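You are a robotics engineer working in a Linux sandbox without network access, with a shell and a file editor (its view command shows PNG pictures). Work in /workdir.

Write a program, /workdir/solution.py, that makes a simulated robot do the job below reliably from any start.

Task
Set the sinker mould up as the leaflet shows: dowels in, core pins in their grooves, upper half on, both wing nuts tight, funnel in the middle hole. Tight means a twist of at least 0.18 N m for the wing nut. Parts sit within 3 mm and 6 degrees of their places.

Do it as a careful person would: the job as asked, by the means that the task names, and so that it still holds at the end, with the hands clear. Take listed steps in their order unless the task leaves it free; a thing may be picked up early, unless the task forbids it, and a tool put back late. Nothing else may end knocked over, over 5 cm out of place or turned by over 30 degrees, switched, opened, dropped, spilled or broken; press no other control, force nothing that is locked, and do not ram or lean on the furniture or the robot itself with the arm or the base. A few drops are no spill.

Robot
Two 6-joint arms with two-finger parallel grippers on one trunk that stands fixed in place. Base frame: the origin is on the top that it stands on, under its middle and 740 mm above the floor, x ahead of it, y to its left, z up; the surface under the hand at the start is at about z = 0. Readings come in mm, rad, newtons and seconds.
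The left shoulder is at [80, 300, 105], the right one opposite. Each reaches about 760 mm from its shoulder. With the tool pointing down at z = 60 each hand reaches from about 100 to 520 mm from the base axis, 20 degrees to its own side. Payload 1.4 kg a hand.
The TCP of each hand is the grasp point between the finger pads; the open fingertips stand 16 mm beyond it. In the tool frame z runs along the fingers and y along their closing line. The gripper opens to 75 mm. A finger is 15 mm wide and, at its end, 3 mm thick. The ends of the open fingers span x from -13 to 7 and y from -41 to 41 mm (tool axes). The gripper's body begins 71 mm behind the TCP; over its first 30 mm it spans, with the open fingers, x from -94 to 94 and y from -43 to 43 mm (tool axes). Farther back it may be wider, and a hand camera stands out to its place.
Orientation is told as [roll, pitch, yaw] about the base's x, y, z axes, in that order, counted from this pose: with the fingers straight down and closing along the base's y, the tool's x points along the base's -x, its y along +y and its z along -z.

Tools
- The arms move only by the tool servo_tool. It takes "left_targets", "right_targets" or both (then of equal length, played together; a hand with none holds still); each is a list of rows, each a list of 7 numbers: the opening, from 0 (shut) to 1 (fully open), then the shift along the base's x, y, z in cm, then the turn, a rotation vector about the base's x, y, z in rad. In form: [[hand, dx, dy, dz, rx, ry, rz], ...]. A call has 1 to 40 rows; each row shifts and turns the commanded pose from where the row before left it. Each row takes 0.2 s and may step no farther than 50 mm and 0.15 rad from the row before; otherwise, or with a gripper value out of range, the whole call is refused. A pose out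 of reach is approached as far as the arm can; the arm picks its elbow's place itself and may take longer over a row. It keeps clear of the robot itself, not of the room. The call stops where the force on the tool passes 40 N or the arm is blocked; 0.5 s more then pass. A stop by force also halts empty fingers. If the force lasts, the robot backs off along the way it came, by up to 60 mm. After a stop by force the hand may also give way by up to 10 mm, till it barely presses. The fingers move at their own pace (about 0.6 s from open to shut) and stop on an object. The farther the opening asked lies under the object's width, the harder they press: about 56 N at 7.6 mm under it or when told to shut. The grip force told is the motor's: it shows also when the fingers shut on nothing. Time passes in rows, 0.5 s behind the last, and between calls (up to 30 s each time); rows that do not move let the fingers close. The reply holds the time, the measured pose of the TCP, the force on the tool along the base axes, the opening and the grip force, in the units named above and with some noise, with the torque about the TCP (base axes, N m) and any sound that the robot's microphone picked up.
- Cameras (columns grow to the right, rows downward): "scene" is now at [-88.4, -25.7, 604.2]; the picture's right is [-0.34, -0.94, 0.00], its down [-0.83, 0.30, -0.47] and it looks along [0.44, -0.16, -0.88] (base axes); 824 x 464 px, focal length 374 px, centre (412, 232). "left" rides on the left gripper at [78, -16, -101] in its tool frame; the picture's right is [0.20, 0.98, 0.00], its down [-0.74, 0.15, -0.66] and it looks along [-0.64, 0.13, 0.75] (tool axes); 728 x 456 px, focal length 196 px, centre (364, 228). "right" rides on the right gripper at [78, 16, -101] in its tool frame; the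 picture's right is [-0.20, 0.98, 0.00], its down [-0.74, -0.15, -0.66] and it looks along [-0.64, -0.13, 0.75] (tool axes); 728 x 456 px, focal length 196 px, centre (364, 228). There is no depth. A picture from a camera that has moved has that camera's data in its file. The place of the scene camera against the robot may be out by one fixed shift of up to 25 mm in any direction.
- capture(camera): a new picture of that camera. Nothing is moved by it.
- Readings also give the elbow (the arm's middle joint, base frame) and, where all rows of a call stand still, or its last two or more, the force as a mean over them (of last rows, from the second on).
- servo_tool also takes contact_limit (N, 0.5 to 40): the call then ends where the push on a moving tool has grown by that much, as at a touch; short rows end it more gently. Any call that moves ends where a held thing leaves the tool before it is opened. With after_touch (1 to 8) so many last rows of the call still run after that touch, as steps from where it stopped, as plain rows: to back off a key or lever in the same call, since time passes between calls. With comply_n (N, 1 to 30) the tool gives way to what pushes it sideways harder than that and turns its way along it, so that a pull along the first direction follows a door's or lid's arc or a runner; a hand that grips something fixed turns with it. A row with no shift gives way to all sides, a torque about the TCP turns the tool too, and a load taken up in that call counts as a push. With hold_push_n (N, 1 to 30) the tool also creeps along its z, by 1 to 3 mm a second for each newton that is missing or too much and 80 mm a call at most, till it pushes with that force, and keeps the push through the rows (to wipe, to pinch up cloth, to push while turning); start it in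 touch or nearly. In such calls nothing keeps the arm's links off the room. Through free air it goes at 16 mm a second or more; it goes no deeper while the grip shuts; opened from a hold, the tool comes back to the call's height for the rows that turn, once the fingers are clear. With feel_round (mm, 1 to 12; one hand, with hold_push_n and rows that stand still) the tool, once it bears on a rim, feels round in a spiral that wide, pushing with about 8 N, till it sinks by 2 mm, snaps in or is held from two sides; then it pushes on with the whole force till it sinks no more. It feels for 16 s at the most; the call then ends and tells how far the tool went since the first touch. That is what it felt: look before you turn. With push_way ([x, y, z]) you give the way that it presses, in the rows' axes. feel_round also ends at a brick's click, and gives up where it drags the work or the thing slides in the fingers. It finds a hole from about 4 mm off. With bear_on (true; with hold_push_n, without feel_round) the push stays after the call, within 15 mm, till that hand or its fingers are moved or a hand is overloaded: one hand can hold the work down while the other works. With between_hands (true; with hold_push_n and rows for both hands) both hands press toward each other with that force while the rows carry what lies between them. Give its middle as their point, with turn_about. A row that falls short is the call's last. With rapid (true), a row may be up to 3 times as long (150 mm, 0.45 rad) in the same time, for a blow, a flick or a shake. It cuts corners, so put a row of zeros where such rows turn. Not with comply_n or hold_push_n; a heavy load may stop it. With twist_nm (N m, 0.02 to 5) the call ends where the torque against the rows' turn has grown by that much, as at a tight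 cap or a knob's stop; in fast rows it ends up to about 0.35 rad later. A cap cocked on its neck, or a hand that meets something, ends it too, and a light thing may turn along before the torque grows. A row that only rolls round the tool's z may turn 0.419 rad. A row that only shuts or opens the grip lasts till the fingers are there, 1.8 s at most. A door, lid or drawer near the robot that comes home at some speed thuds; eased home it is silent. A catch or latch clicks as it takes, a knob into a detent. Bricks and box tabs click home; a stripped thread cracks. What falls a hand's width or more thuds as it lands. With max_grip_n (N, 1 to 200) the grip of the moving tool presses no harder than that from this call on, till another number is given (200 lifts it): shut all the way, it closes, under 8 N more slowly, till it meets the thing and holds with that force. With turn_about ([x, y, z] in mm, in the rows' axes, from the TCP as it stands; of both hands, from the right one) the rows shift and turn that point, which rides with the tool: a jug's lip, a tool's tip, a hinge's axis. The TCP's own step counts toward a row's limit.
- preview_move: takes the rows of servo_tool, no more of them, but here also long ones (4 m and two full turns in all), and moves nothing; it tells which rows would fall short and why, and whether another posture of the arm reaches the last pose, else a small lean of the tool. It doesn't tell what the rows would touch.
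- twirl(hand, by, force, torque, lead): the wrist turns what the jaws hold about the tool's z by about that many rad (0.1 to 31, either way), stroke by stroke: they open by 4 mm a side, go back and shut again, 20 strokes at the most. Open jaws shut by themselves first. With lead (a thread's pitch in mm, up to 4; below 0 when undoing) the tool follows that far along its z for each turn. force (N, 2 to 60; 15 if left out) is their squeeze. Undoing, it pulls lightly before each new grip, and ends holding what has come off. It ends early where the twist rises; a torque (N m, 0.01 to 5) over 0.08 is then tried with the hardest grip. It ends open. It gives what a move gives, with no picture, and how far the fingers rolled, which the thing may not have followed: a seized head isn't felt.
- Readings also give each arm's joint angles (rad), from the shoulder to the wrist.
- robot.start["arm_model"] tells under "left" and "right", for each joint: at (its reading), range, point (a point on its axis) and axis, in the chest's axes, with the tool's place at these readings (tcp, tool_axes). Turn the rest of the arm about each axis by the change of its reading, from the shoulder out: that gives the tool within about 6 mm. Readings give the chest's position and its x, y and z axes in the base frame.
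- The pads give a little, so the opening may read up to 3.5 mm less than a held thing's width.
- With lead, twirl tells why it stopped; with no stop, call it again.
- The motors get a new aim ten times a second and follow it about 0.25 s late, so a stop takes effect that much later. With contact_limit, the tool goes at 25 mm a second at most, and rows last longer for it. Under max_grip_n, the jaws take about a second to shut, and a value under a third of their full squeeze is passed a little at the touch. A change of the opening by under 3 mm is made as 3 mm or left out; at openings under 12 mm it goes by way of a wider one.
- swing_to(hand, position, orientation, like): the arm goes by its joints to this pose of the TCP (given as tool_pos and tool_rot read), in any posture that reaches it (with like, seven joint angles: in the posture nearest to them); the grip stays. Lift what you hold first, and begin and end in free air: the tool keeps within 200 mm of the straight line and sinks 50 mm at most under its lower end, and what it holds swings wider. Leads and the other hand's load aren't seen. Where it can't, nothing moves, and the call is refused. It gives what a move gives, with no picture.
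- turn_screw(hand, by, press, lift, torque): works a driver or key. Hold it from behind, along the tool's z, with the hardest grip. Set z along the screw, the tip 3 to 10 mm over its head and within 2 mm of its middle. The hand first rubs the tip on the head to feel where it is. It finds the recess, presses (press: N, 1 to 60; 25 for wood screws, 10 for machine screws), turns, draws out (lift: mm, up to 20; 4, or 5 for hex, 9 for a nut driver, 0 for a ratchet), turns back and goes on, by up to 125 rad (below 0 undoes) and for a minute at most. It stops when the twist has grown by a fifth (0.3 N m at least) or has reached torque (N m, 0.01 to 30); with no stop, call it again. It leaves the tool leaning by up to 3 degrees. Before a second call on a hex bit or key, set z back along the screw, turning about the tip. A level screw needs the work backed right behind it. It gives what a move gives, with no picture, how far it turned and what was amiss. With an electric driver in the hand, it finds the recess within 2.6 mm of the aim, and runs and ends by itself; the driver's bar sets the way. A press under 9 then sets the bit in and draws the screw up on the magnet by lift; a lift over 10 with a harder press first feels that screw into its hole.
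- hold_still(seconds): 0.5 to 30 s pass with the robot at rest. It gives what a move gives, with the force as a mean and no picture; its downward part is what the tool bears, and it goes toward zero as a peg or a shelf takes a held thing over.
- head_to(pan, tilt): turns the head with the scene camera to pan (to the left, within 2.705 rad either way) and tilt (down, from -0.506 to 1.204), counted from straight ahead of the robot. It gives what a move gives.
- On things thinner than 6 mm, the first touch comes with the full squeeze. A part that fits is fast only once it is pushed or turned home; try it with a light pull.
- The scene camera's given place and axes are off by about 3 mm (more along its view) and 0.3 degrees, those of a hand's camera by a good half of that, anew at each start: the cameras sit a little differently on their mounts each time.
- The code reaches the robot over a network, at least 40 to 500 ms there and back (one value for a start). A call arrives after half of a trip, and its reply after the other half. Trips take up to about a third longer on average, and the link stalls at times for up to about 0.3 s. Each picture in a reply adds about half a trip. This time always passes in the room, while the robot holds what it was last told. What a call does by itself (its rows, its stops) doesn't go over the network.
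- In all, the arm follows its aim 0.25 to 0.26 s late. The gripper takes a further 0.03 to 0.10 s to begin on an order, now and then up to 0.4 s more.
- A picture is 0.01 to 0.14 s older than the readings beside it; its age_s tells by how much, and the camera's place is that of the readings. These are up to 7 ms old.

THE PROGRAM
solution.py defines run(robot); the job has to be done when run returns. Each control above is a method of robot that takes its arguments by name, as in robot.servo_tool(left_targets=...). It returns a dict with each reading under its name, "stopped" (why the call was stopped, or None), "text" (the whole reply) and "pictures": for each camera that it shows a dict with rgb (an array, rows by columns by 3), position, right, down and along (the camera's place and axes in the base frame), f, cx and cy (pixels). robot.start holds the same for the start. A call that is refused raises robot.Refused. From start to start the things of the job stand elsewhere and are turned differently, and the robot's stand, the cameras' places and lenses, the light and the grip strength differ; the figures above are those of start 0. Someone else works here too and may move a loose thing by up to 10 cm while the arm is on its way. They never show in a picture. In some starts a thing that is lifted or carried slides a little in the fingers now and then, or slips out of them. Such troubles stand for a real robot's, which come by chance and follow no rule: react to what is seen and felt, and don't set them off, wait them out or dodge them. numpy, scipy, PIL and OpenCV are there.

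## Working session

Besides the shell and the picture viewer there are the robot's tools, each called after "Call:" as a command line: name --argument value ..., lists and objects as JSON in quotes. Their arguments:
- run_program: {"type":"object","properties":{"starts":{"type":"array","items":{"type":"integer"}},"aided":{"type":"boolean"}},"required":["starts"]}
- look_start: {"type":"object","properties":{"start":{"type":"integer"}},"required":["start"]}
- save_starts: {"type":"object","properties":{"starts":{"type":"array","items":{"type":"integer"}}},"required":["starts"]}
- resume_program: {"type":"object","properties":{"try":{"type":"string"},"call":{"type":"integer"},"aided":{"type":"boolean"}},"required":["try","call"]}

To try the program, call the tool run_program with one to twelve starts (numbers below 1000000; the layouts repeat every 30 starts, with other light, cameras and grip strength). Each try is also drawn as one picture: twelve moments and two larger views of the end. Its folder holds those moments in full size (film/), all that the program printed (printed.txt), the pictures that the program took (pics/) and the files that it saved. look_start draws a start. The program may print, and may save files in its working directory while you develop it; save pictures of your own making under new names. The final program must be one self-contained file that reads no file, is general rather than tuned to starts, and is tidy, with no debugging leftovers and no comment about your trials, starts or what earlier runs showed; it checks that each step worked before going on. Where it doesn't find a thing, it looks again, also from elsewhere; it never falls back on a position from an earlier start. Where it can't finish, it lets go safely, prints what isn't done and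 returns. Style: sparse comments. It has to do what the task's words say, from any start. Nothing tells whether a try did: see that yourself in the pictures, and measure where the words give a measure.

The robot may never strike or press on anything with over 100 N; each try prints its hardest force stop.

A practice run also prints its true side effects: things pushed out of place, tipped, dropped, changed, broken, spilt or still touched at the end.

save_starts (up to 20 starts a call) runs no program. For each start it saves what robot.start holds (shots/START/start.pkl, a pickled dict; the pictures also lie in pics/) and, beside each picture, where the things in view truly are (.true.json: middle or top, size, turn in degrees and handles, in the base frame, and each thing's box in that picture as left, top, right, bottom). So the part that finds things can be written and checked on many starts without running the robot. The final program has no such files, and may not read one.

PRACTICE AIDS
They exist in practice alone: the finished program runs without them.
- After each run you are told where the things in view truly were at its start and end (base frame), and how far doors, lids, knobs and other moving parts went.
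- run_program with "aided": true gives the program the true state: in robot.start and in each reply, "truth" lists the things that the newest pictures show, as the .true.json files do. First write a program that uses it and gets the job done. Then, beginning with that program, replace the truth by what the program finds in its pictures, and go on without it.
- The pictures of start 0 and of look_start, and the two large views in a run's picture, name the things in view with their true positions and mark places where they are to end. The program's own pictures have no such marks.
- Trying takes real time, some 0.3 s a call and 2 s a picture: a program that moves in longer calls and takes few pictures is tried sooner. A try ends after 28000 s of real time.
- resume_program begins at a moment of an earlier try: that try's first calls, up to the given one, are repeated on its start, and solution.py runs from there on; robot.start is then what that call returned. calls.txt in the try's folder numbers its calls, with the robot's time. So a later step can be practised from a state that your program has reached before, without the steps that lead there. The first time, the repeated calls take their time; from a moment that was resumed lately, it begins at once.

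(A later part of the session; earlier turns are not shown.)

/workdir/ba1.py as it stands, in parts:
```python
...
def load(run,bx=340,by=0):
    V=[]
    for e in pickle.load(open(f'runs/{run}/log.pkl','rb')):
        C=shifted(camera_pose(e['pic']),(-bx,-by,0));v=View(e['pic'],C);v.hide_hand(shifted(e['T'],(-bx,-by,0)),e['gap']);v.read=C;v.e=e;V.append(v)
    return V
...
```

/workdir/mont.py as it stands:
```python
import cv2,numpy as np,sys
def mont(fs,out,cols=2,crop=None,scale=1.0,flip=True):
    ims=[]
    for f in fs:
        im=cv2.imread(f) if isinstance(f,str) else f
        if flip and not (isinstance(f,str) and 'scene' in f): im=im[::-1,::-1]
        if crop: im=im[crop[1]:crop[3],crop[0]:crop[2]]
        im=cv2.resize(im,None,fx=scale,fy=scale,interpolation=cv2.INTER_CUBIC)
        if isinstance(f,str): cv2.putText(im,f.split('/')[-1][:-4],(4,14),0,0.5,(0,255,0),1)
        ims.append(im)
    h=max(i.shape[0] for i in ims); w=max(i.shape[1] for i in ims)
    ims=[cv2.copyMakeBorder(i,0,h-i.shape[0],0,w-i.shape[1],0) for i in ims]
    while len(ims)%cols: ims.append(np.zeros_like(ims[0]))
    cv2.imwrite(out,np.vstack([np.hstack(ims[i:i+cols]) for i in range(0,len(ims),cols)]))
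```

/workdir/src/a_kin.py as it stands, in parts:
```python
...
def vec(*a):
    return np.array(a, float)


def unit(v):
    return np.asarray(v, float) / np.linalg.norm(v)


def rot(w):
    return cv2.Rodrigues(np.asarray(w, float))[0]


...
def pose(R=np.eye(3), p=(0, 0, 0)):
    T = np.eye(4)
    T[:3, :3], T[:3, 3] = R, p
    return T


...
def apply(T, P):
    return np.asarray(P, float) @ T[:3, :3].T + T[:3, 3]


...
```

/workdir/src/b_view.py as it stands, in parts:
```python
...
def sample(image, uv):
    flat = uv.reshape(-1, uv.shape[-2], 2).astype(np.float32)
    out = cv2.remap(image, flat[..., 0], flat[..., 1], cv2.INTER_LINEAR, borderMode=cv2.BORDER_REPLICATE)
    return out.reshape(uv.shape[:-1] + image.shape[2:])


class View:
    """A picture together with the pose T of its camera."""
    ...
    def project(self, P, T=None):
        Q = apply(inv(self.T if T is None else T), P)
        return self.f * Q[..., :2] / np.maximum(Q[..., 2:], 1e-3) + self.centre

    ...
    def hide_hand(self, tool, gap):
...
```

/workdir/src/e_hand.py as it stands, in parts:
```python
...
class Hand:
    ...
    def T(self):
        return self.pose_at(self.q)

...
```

Call:
run_program --starts '[0]' --aided true

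```text
start 0: the program ran to its end; ended at 83 s after 64 calls; force stops 0; side effects: none; picture: runs/008_start0/film.png
truly, at the start (base frame, mm): core pin middle [267.0, 210.0, 28.0], turned -90.0 degrees; core pin middle [267.0, 160.0, 28.0], turned -90.0 degrees; core pin middle [382.0, 210.0, 28.0], turned -90.0 degrees; core pin middle [382.0, 160.0, 28.0], turned -90.0 degrees; steel dowel middle [355.0, -141.0, 28.0], turned 32.0 degrees; steel dowel middle [220.0, -281.0, 6.0], turned 180.0 degrees; upper mould half middle [405.0, 0.0, 30.0], turned -90.0 degrees; pouring funnel middle [306.0, -172.0, 33.0], turned 29.0 degrees; wing nut middle [357.0, -291.0, 8.0], turned -91.0 degrees; wing nut middle [299.0, -241.0, 22.0], turned -115.0 degrees; casting board middle [340.0, 0.0, 14.0], turned -90.0 degrees; sinker mould middle [266.0, 0.0, 49.0], turned -90.0 degrees; mould leaflet middle [622.0, -29.0, 133.0], turned -88.0 degrees
truly, at the end (base frame, mm): core pin middle [267.0, 210.0, 28.0], turned -90.0 degrees; core pin middle [267.0, 160.0, 28.0], turned -90.0 degrees; core pin middle [382.0, 210.0, 28.0], turned -90.0 degrees; core pin middle [382.0, 160.0, 28.0], turned -90.0 degrees; steel dowel middle [355.0, -141.0, 28.0], turned 32.0 degrees; steel dowel middle [220.0, -281.0, 6.0], turned 180.0 degrees; upper mould half middle [405.0, 0.0, 30.0], turned -90.0 degrees; pouring funnel middle [306.0, -172.0, 33.0], turned 29.0 degrees; wing nut middle [357.0, -291.0, 8.0], turned -91.0 degrees; wing nut middle [299.0, -241.0, 22.0], turned -115.0 degrees; mould leaflet middle [622.0, -29.0, 133.0], turned -88.0 degrees; sinker mould middle [266.0, 0.0, 49.0], turned -90.0 degrees; casting board middle [340.0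, 0.0, 14.0], turned -90.0 degrees
 fix [-0.01 -0.01  0.08  0.14  0.03 -0.11] err [-2.15  0.05  1.6 ]
 (238, 242) surprise [ 0.06  0.32  0.05  0.11  0.11 -0.02] fix [ 0.04  0.16  0.14  0.13  0.1  -0.09] err [ 2.67 -0.05  2.12]
nut (164, 168) surprise [ 0.11 -0.05 -0.73  0.1   0.02  0.04] fix [ 0.08  0.05 -0.24  0.15  0.05 -0.04] err [-3.39  0.34 -3.3 ]
 (549, 577) surprise [ 1.01  0.61 -0.24  0.15 -0.23  0.13] fix [ 0.79  0.52 -0.26  0.15 -0.17  0.08] err [ 5.93  0.02 -1.94]
nut (481, 508) surprise [-1.3  -0.45  0.49  0.03  0.23 -0.1 ] fix [-0.32  0.07  0.19  0.15  0.05 -0.02] err [-3.31 -1.91  5.04]
 (147, 147) surprise [ 0.15  0.89 -0.47 -0.14  0.05  0.25] fix [ 0.15  0.72 -0.34 -0.12  0.03  0.18] err [ 3.    2.94 -5.05]
nut (87, 89) surprise [-0.36  0.21  0.06  0.01  0.16 -0.1 ] fix [-0.14  0.64 -0.14 -0.1   0.16  0.05] err [-4.32  0.12  2.04]
 (156, 157) surprise [-0.1  -0.57  0.13 -0.11  0.4  -0.05] fix [-0.07 -0.28  0.36 -0.13  0.33 -0.03] err [ 4.01 -2.82 -0.33]
nut (106, 109) surprise [-0.23  0.67 -0.22  0.27 -0.13  0.08] fix [-0.11  0.29  0.17  0.11  0.12  0.04] err [-0.66  5.85  3.97]
 (148, 148) surprise [ 0.41 -1.14  0.02 -0.27 -0.29 -0.25] fix [ 0.19 -0.94  0.06 -0.22 -0.23 -0.22] err [ 0.61 -3.85 -3.64]
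funnel (478, 493) surprise [ 0.24 -0.35  0.   -0.07  0.04 -0.13] fix [ 0.32 -0.68  0.04 -0.15 -0.06 -0.21] err [-2.5  -1.96  1.22]
funnel (396, 398) surprise [ 0.2  -0.67 -0.25  0.    0.18 -0.11] fix [ 0.25 -0.54 -0.14 -0.01  0.14 -0.11] err [ 1.27  0.86 -1.1 ]
funnel (548, 613) surprise [-0.73  0.85  0.43  0.28 -0.27  0.3 ] fix [-0.35 -0.01 -0.08 -0.01 -0.16  0.12] err [-1.39  1.   -0.68]
funnel (480, 571) surprise [ 0.69  0.22  0.53  0.06 -0.1   0.06] fix [ 0.23  0.02  0.17 -0.01 -0.02  0.07] err [ 0.48 -0.25  0.51]
funnel (410, 529) surprise [ 0.41 -0.12  0.28 -0.1  -0.02 -0.13] fix [ 0.38 -0.16  0.22 -0.08 -0.02 -0.06] err [0.64 0.8  0.83]
 (621, 655) surprise [-0.71  1.06  0.72 -0.12 -0.02  0.22] fix [-0.57  0.97  0.64 -0.11 -0.01  0.2 ] err [-1.85 -0.2  -0.55]
mould (494, 538) surprise [ 0.78 -0.07 -1.34  0.16  0.1  -0.04] fix [ 0.31  0.29 -0.79  0.09  0.09  0.07] err [ 1.27 -3.09 -2.66]
mould (436, 492) surprise [-0.43 -0.14  0.33 -0.    0.02  0.17] fix [-0.12 -0.07  0.06 -0.    0.01  0.14] err [0.27 3.07 2.16]
leaflet (321, 321) surprise [-0.79 -0.79 -0.33  0.01 -0.16 -0.06] fix [-0.61 -0.65 -0.26  0.03 -0.18 -0.03] err [-1.07  3.02  3.43]
leaflet (492, 577) surprise [-1.16  0.69 -0.33 -0.1   0.1   0.17] fix [-0.66  0.48 -0.19 -0.09  0.08  0.12] err [ 1.58 -1.05 -1.67]
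```

```bash
cd /workdir; head -12 runs/008_start0/printed.txt | cut -c1-200; cat > lib.py <<'EOF'
import glob,pickle
for f in sorted(glob.glob('/workdir/src/[a-y]_*.py')): exec(compile(open(f).read(),f,'exec'))
np.set_printoptions(precision=2,suppress=True,linewidth=170)
DEG=vec(1,1,1,57.3,57.3,57.3)
from mont import mont
def views(run,tag=None):
    out=[]
    for e in pickle.load(open(f'/workdir/runs/{run}/log.pkl','rb')):
        if tag is not None and not e['tag'].startswith(tag): continue
        v=View(e['pic'],e['T'],e.get('gains',(1,1,1)));v.e=e;v.tool=e['tool'];v.gap=e['gap']
        if e['tool'] is not None: v.hide_hand(e['tool'],e['gap'])
        out.append(v)
    return out
def ortho(v,T,half,res=.1,grid=5,gamma=.8):
    a,b=np.meshgrid(np.arange(-half[0],half[0],res),np.arange(half[1],-half[1],-res))
    im=sample(v.e['pic']['rgb'].astype('f4'),v.project(apply(T,np.stack([a,b,a*0],-1))))
    im=(255*np.clip(im[:,:,::-1]/255,0,1)**gamma).astype(np.uint8).copy()
    for t in np.arange(-200,200,grid):
        for u in np.arange(-200,200,grid): cv2.circle(im,(int((t+half[0])/res),int((half[1]-u)/res)),1 if t and u else 2,(0,255,0),-1)
    return im
def zoom(v,P,r=40,k=5,marks=(),gamma=.8):
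    c=np.round(v.project(vec(*P))).astype(int)
    M=np.array([[k,0,(r-c[0])*k+(k-1)/2],[0,k,(r-c[1])*k+(k-1)/2]],float)
    im=cv2.warpAffine((255*(v.e['pic']['rgb'][:,:,::-1]/255.)**gamma).astype(np.uint8),M,(2*r*k,2*r*k),flags=cv2.INTER_CUBIC)
    for i,m in enumerate(marks):
        for u in v.project(m): cv2.circle(im,tuple(np.clip(np.round((M@[*u,1])*16),-1e6,1e6).astype(int)),14,[(0,255,0),(255,0,255),(255,255,0)][i%3],-1,cv2.LINE_AA,4)
    return im[::-1,::-1].copy() if v.tool is not None else im
EOF
python3 -c "
exec(open('lib.py').read())
V=views('008_start0','nut')
ims=[zoom(v,(17,-291,8),45) for v in V]+[ortho(v,pose(rot(Z*1.5708),(17,-291,8)),(22.5,22.5)) for v in V]
mont(ims,'pics/m0.png',4,flip=False)
V=views('008_start0','funnel')
ims=[zoom(v,(-34,-172,35),45) for v in V[:5]]
for v in V[2:5]:
    d=v.T[:3,3]-(-34,-172,0);d[2]=0;d=unit(d);ims.append(ortho(v,pose(np.array([np.cross(Z,d),Z,d]).T,(-34,-172,34)),(22.5,22.5),gamma=.5))
mont(ims,'pics/m1.png',4,flip=False)
"
```

```text
<class 'list'> [{'name': 'core pin', 'centre': [267.0, 210.0, 28.0], 'size': [14.0, 14.0, 83.0], 'yaw': -90.0, 'tilt': 90, 'foot_top_z': [21.0, 35.0]}, {'name': 'core pin', 'centre': [267.0, 160.0, 28
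[-3.93 -2.69  1.78 -0.01 -0.03  0.05]
 (585, 628) surprise [ 0.65 -0.09 -0.35 -1.01 -1.01  0.95] fix [-0. -0. -0. -0. -0.  0.] err [ 1.65  1.51 -0.85]
 (515, 524) surprise [ 0.21  0.48  0.21  0.23 -0.34 -0.08] fix [-0.04 -0.01 -0.08  0.08 -0.13 -0.02] err [ 0.24 -1.5   0.63]
 (436, 452) surprise [ 0.25  0.54  1.1  -0.19 -0.27  0.03] fix [-0.03  0.16  0.22 -0.07 -0.03  0.02] err [-2.    0.57 -0.11]
[-1.6  -1.78  0.95  0.09 -0.01 -0.05]
 (626, 689) surprise [ 2.37  4.79  0.05  2.65  0.41 -2.89] fix [ 0.01  0.    0.01  0.01  0.   -0.01] err [1.89 5.78 0.35]
 (384, 400) surprise [ 0.89  0.97 -0.55  0.22 -0.24  0.42] fix [ 0.21  0.08 -0.16  0.05 -0.09  0.07] err [ 3.78  0.08 -1.28]
 (309, 312) surprise [-0.06  0.28  0.47  0.11 -0.29  0.48] fix [-0.1   0.08 -0.08  0.02 -0.08  0.11] err [-3.48 -0.12  0.09]
pin (348, 357) surprise [-0.3  -0.08 -0.5  -0.12  0.23 -0.09] fix [-0.04  0.02 -0.21 -0.06  0.09 -0.04] err [ 0.03 -0.22  0.75]
pin (252, 273) surprise [ 0.2   0.64 -0.21 -0.22  0.06  0.24] fix [ 0.12  0.44 -0.28 -0.2   0.1   0.15] err [ 1.03  2.82 -1.38]
pin (167, 179) surprise [-0.33 -0.79  0.87  0.32  0.06 -0.03] fix [-0.15 -0.38  0.35  0.24  0.04 -0.02] err [ 1.99 -4.34  2.93]
```

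View /workdir/pics/m0.png

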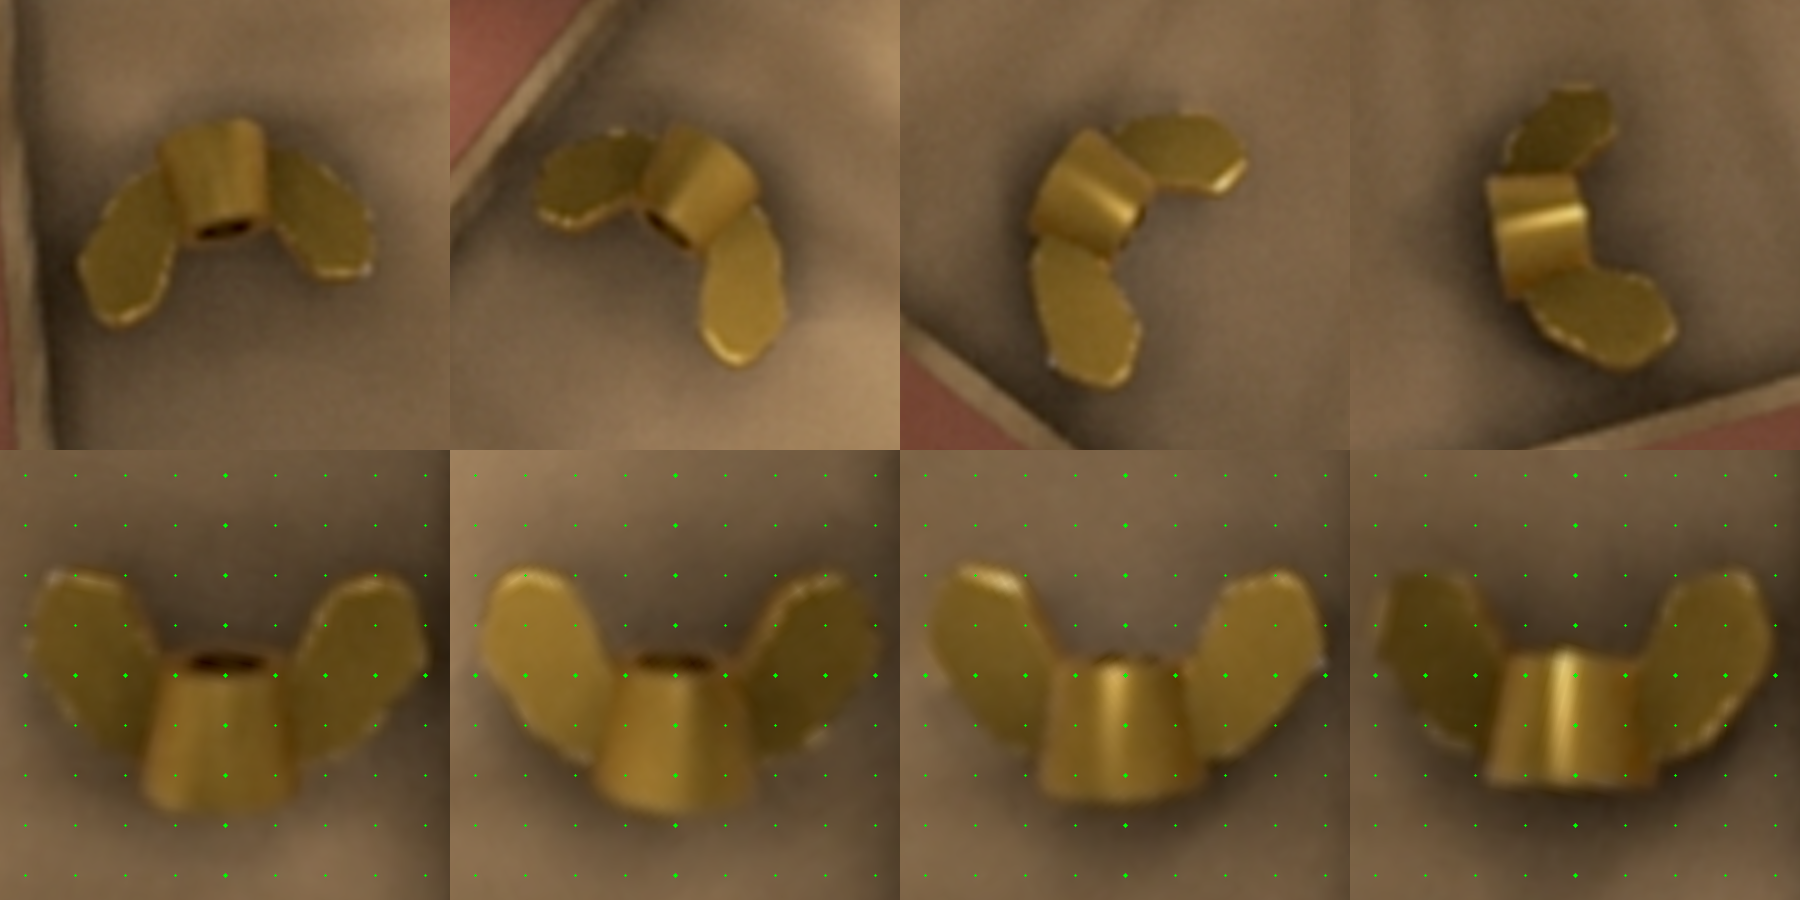

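View /workdir/pics/m1.png

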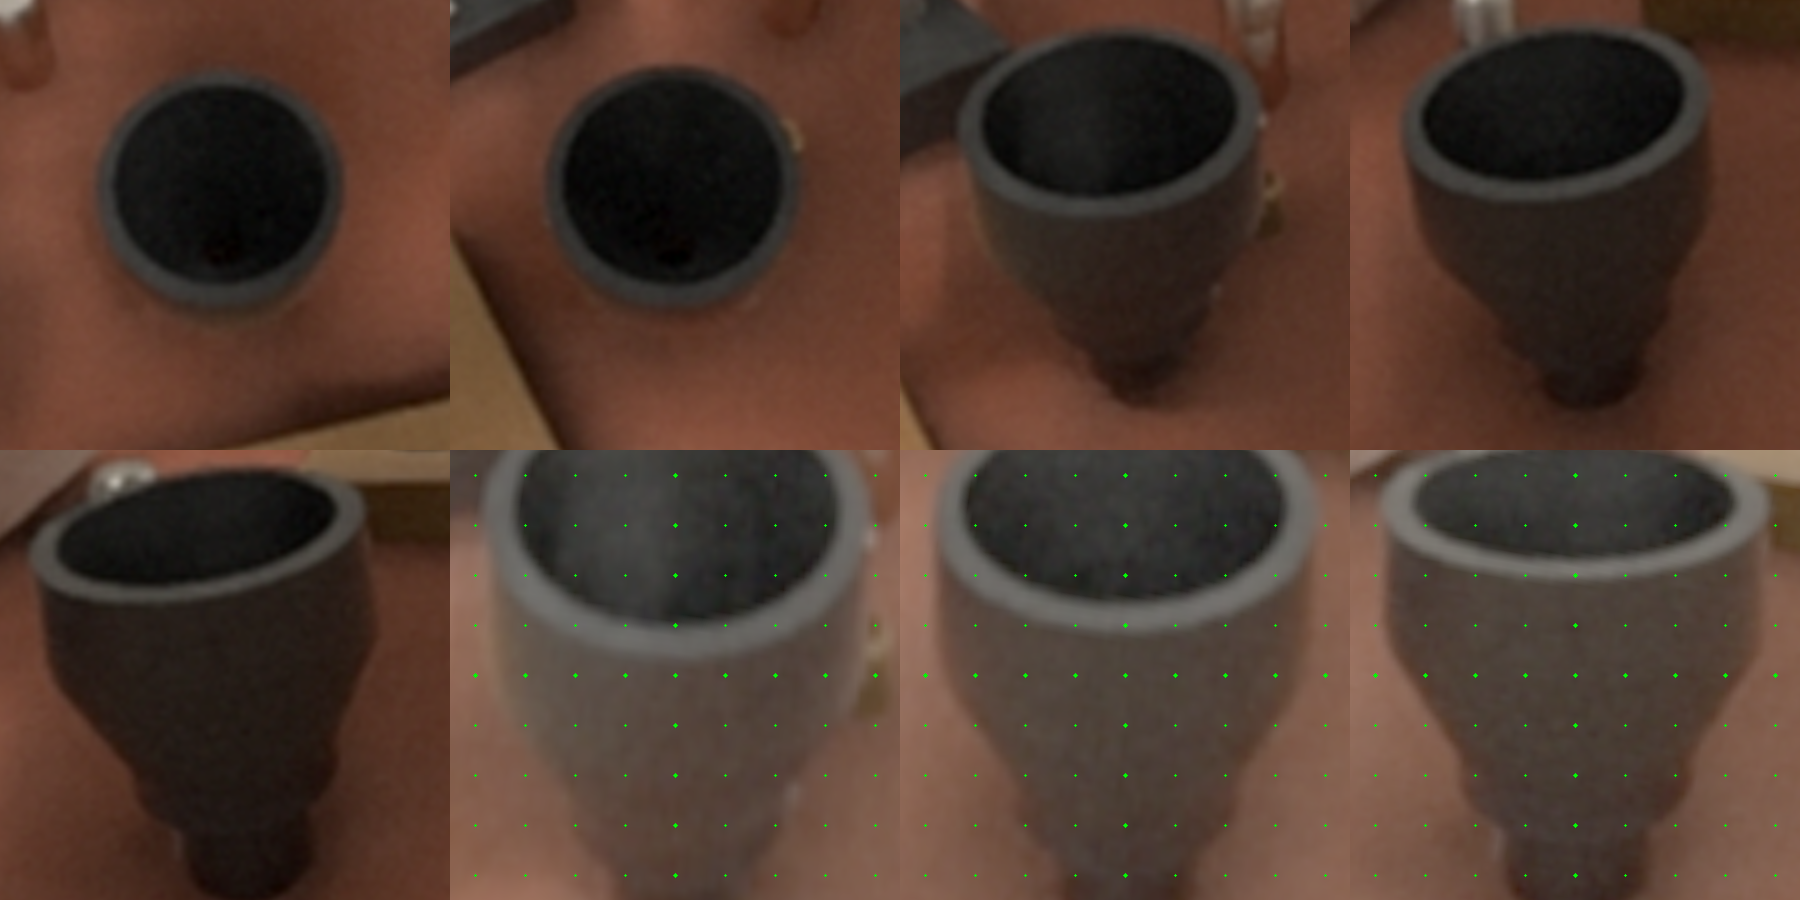

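```bash
cd /workdir && ls -la . src runs && cat src/a_kin.py
```

```text
.:
total 196
drwxr-xr-x  7 agent agent  4096 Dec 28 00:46 .
drwxr-xr-x 22 root  root   4096 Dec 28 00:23 ..
-rw-r--r--  1 agent agent   724 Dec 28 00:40 G.pkl
-rw-r--r--  1 agent agent   666 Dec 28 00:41 G2.pkl
-rw-r--r--  1 agent agent  4476 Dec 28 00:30 ba0.py
-rw-r--r--  1 agent agent  5404 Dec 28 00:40 ba1.py
-rw-r--r--  1 agent agent   627 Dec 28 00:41 ba2.py
-rw-r--r--  1 agent agent   339 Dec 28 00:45 dev_common.py
-rw-r--r--  1 agent agent  3180 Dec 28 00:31 dev_exp1.py
-rw-r--r--  1 agent agent  1642 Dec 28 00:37 dev_exp2.py
-rw-r--r--  1 agent agent  2185 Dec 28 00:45 dev_exp3.py
-rw-r--r--  1 agent agent  1858 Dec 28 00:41 em.py
-rw-r--r--  1 agent agent  3205 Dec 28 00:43 fing.py
-rw-r--r--  1 agent agent  1630 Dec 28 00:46 lib.py
-rw-r--r--  1 agent agent   787 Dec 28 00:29 mont.py
drwxr-xr-x  2 agent agent  4096 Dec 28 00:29 pics
-rw-r--r--  1 agent agent 65753 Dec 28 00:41 reg.pkl
drwxr-xr-x  9 agent agent  4096 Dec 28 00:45 runs
drwxr-xr-x 32 agent agent  4096 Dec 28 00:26 shots
-rw-r--r--  1 agent agent 27871 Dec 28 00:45 solution.py
drwxr-xr-x  2 agent agent  4096 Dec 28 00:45 src
drwxr-xr-x  3 agent agent  4096 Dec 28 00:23 start0
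-rw-r--r--  1 agent agent  2026 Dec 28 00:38 t_f.py
-rw-r--r--  1 agent agent   887 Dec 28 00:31 t_kin.py

runs:
total 36
drwxr-xr-x 9 agent agent 4096 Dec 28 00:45 .
drwxr-xr-x 7 agent agent 4096 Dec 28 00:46 ..
drwxr-xr-x 3 agent agent 4096 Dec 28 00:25 002_start1
drwxr-xr-x 4 agent agent 4096 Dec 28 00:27 004_start0
drwxr-xr-x 4 agent agent 4096 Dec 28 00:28 005_start0
drwxr-xr-x 4 agent agent 4096 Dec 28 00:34 006_start0
drwxr-xr-x 4 agent agent 4096 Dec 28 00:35 006_start2
drwxr-xr-x 4 agent agent 4096 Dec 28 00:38 007_start0
drwxr-xr-x 4 agent agent 4096 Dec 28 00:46 008_start0

src:
total 44
drwxr-xr-x 2 agent agent 4096 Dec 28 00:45 .
drwxr-xr-x 7 agent agent 4096 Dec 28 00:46 ..
-rw-r--r-- 1 agent agent 4665 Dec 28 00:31 a_kin.py
-rw-r--r-- 1 agent agent 9975 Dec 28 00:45 b_view.py
-rw-r--r-- 1 agent agent 2118 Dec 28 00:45 c_board.py
-rw-r--r-- 1 agent agent 8589 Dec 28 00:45 e_hand.py
import numpy as np
import cv2
from scipy.optimize import least_squares
from scipy.spatial.transform import Rotation

X, Y, Z = np.eye(3)
DOWN = np.diag([-1.0, 1.0, -1.0])
JOINTS = [0, 1, 3, 4, 5, 6]


def vec(*a):
    return np.array(a, float)


def unit(v):
    return np.asarray(v, float) / np.linalg.norm(v)


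def rot(w):
    return cv2.Rodrigues(np.asarray(w, float))[0]


def rotvec(R):
    return Rotation.from_matrix(R[:3, :3]).as_rotvec()


def pose(R=np.eye(3), p=(0, 0, 0)):
    T = np.eye(4)
    T[:3, :3], T[:3, 3] = R, p
    return T


def inv(T):
    return pose(T[:3, :3].T, -T[:3, :3].T @ T[:3, 3])


def apply(T, P):
    return np.asarray(P, float) @ T[:3, :3].T + T[:3, 3]


def shifted(T, d):
    return pose(T[:3, :3], T[:3, 3] + d)


def nudged(T, e):
    """T shifted by e[:3] and turned about its own origin by e[3:], both in the outer axes."""
    return pose(rot(e[3:6]) @ T[:3, :3], T[:3, 3] + e[:3])


def gap_to(A, B):
    """The nudge that takes pose A to pose B."""
    return np.r_[B[:3, 3] - A[:3, 3], rotvec(B[:3, :3] @ A[:3, :3].T)]


def wrap(a, period=2 * np.pi):
    return (a + period / 2) % period - period / 2


def hand_pose(p, yaw=0.0, pitch=0.0, roll=0.0):
    """Fingers down, then rolled, pitched about the closing line and turned about the vertical."""
    return pose(rot(yaw * Z) @ rot(pitch * Y) @ rot(roll * X) @ DOWN, p)


class Chain:
    """Kinematics of one arm: base turn, three parallel joints, wrist bend, wrist roll."""

    def __init__(self, model, chest):
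        self.at = np.array(model['at'])[JOINTS]
        self.lo, self.hi = np.array(model['range'])[JOINTS].T
        self.point = apply(chest, np.array(model['point'])[JOINTS])
        self.axis = np.array([unit(a) for a in np.array(model['axis'])[JOINTS]]) @ chest[:3, :3].T
        self.tool = chest @ pose(Rotation.from_matrix(np.array(model['tool_axes']).T).as_matrix(), model['tcp'])
        self.ref = vec(0, 0, np.pi / 2, 0, np.pi / 2, 0)
        links = self.links(self.ref)
        self.point = np.array([apply(L, p) for L, p in zip(links, self.point)])
        self.axis = np.array([L[:3, :3] @ a for L, a in zip(links, self.axis)])
        self.tool, self.at = links[-1] @ self.tool, self.ref
        self.wrist = vec(self.point[4, 0], self.point[0, 1], self.point[5, 2])
        self.wrist_in_tool = apply(inv(self.tool), self.wrist)

    def links(self, q):
        T, out = np.eye(4), []
        for a, p, d in zip(self.axis, self.point, q - self.at):
            R = rot(a * d)
            T = T @ pose(R, p - R @ p)
            out.append(T)
        return out

    def fk(self, q):
        return self.links(q)[-1] @ self.tool

    def joint_points(self, q):
        return np.array([apply(L, p) for L, p in zip(self.links(q), [*self.point[:4], self.wrist])])

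    def jacobian(self, q):
        links = self.links(q)
        tcp = (links[-1] @ self.tool)[:3, 3]
        axes = np.array([L[:3, :3] @ a for L, a in zip(links, self.axis)])
        points = np.array([apply(L, p) for L, p in zip(links, self.point)])
        return np.vstack([np.cross(axes, tcp - points).T, axes.T])

    def ik(self, T):
        """Elbow-up joint angles for a tool pose, or None beyond the arm's length."""
        w = apply(T, self.wrist_in_tool) - self.point[0]
        turn = np.arctan2(w[1], w[0])
        R = rot(-turn * Z) @ T[:3, :3]
        pitch = np.arctan2(-R[2, 2], R[0, 2])
        bend = np.arcsin(np.clip(R[1, 2], -1, 1))
        rest = (rot(pitch * Y) @ rot(bend * Z) @ self.tool[:3, :3]).T @ R
        roll = np.arctan2(rest[1, 0], rest[0, 0])
        w = vec(np.hypot(w[0], w[1]), 0, w[2]) + self.point[0]
        d = w - rot(pitch * Y) @ (self.wrist - self.point[3]) - self.point[1]
        upper, fore = self.point[2] - self.point[1], self.point[3] - self.point[2]
        a, b, c = (np.hypot(v[0], v[2]) for v in (upper, fore, d))
        cosine = (c * c - a * a - b * b) / (2 * a * b)
        if abs(cosine) > 1:
            return None
        elbow = np.arccos(cosine)
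        lean = np.arctan2(d[0], d[2]) - np.arctan2(b * np.sin(elbow), a + b * cosine)
        q2 = lean - np.arctan2(upper[0], upper[2])
        q3 = lean + elbow - np.arctan2(fore[0], fore[2]) - q2
        return self.ref + vec(turn * self.axis[0, 2], q2, q3, pitch - q2 - q3, bend * self.axis[4, 2],
                              roll * np.sign(self.axis[5] @ self.tool[:3, 2]))

    def margin(self, T):
        """How far (rad) the tightest joint is from its end at this pose; below 0 out of reach."""
        q = self.ik(T)
        if q is None:
            return -1.0
        return float(min(np.min(q - self.lo), np.min(self.hi - q), q[2] - 0.4))
```

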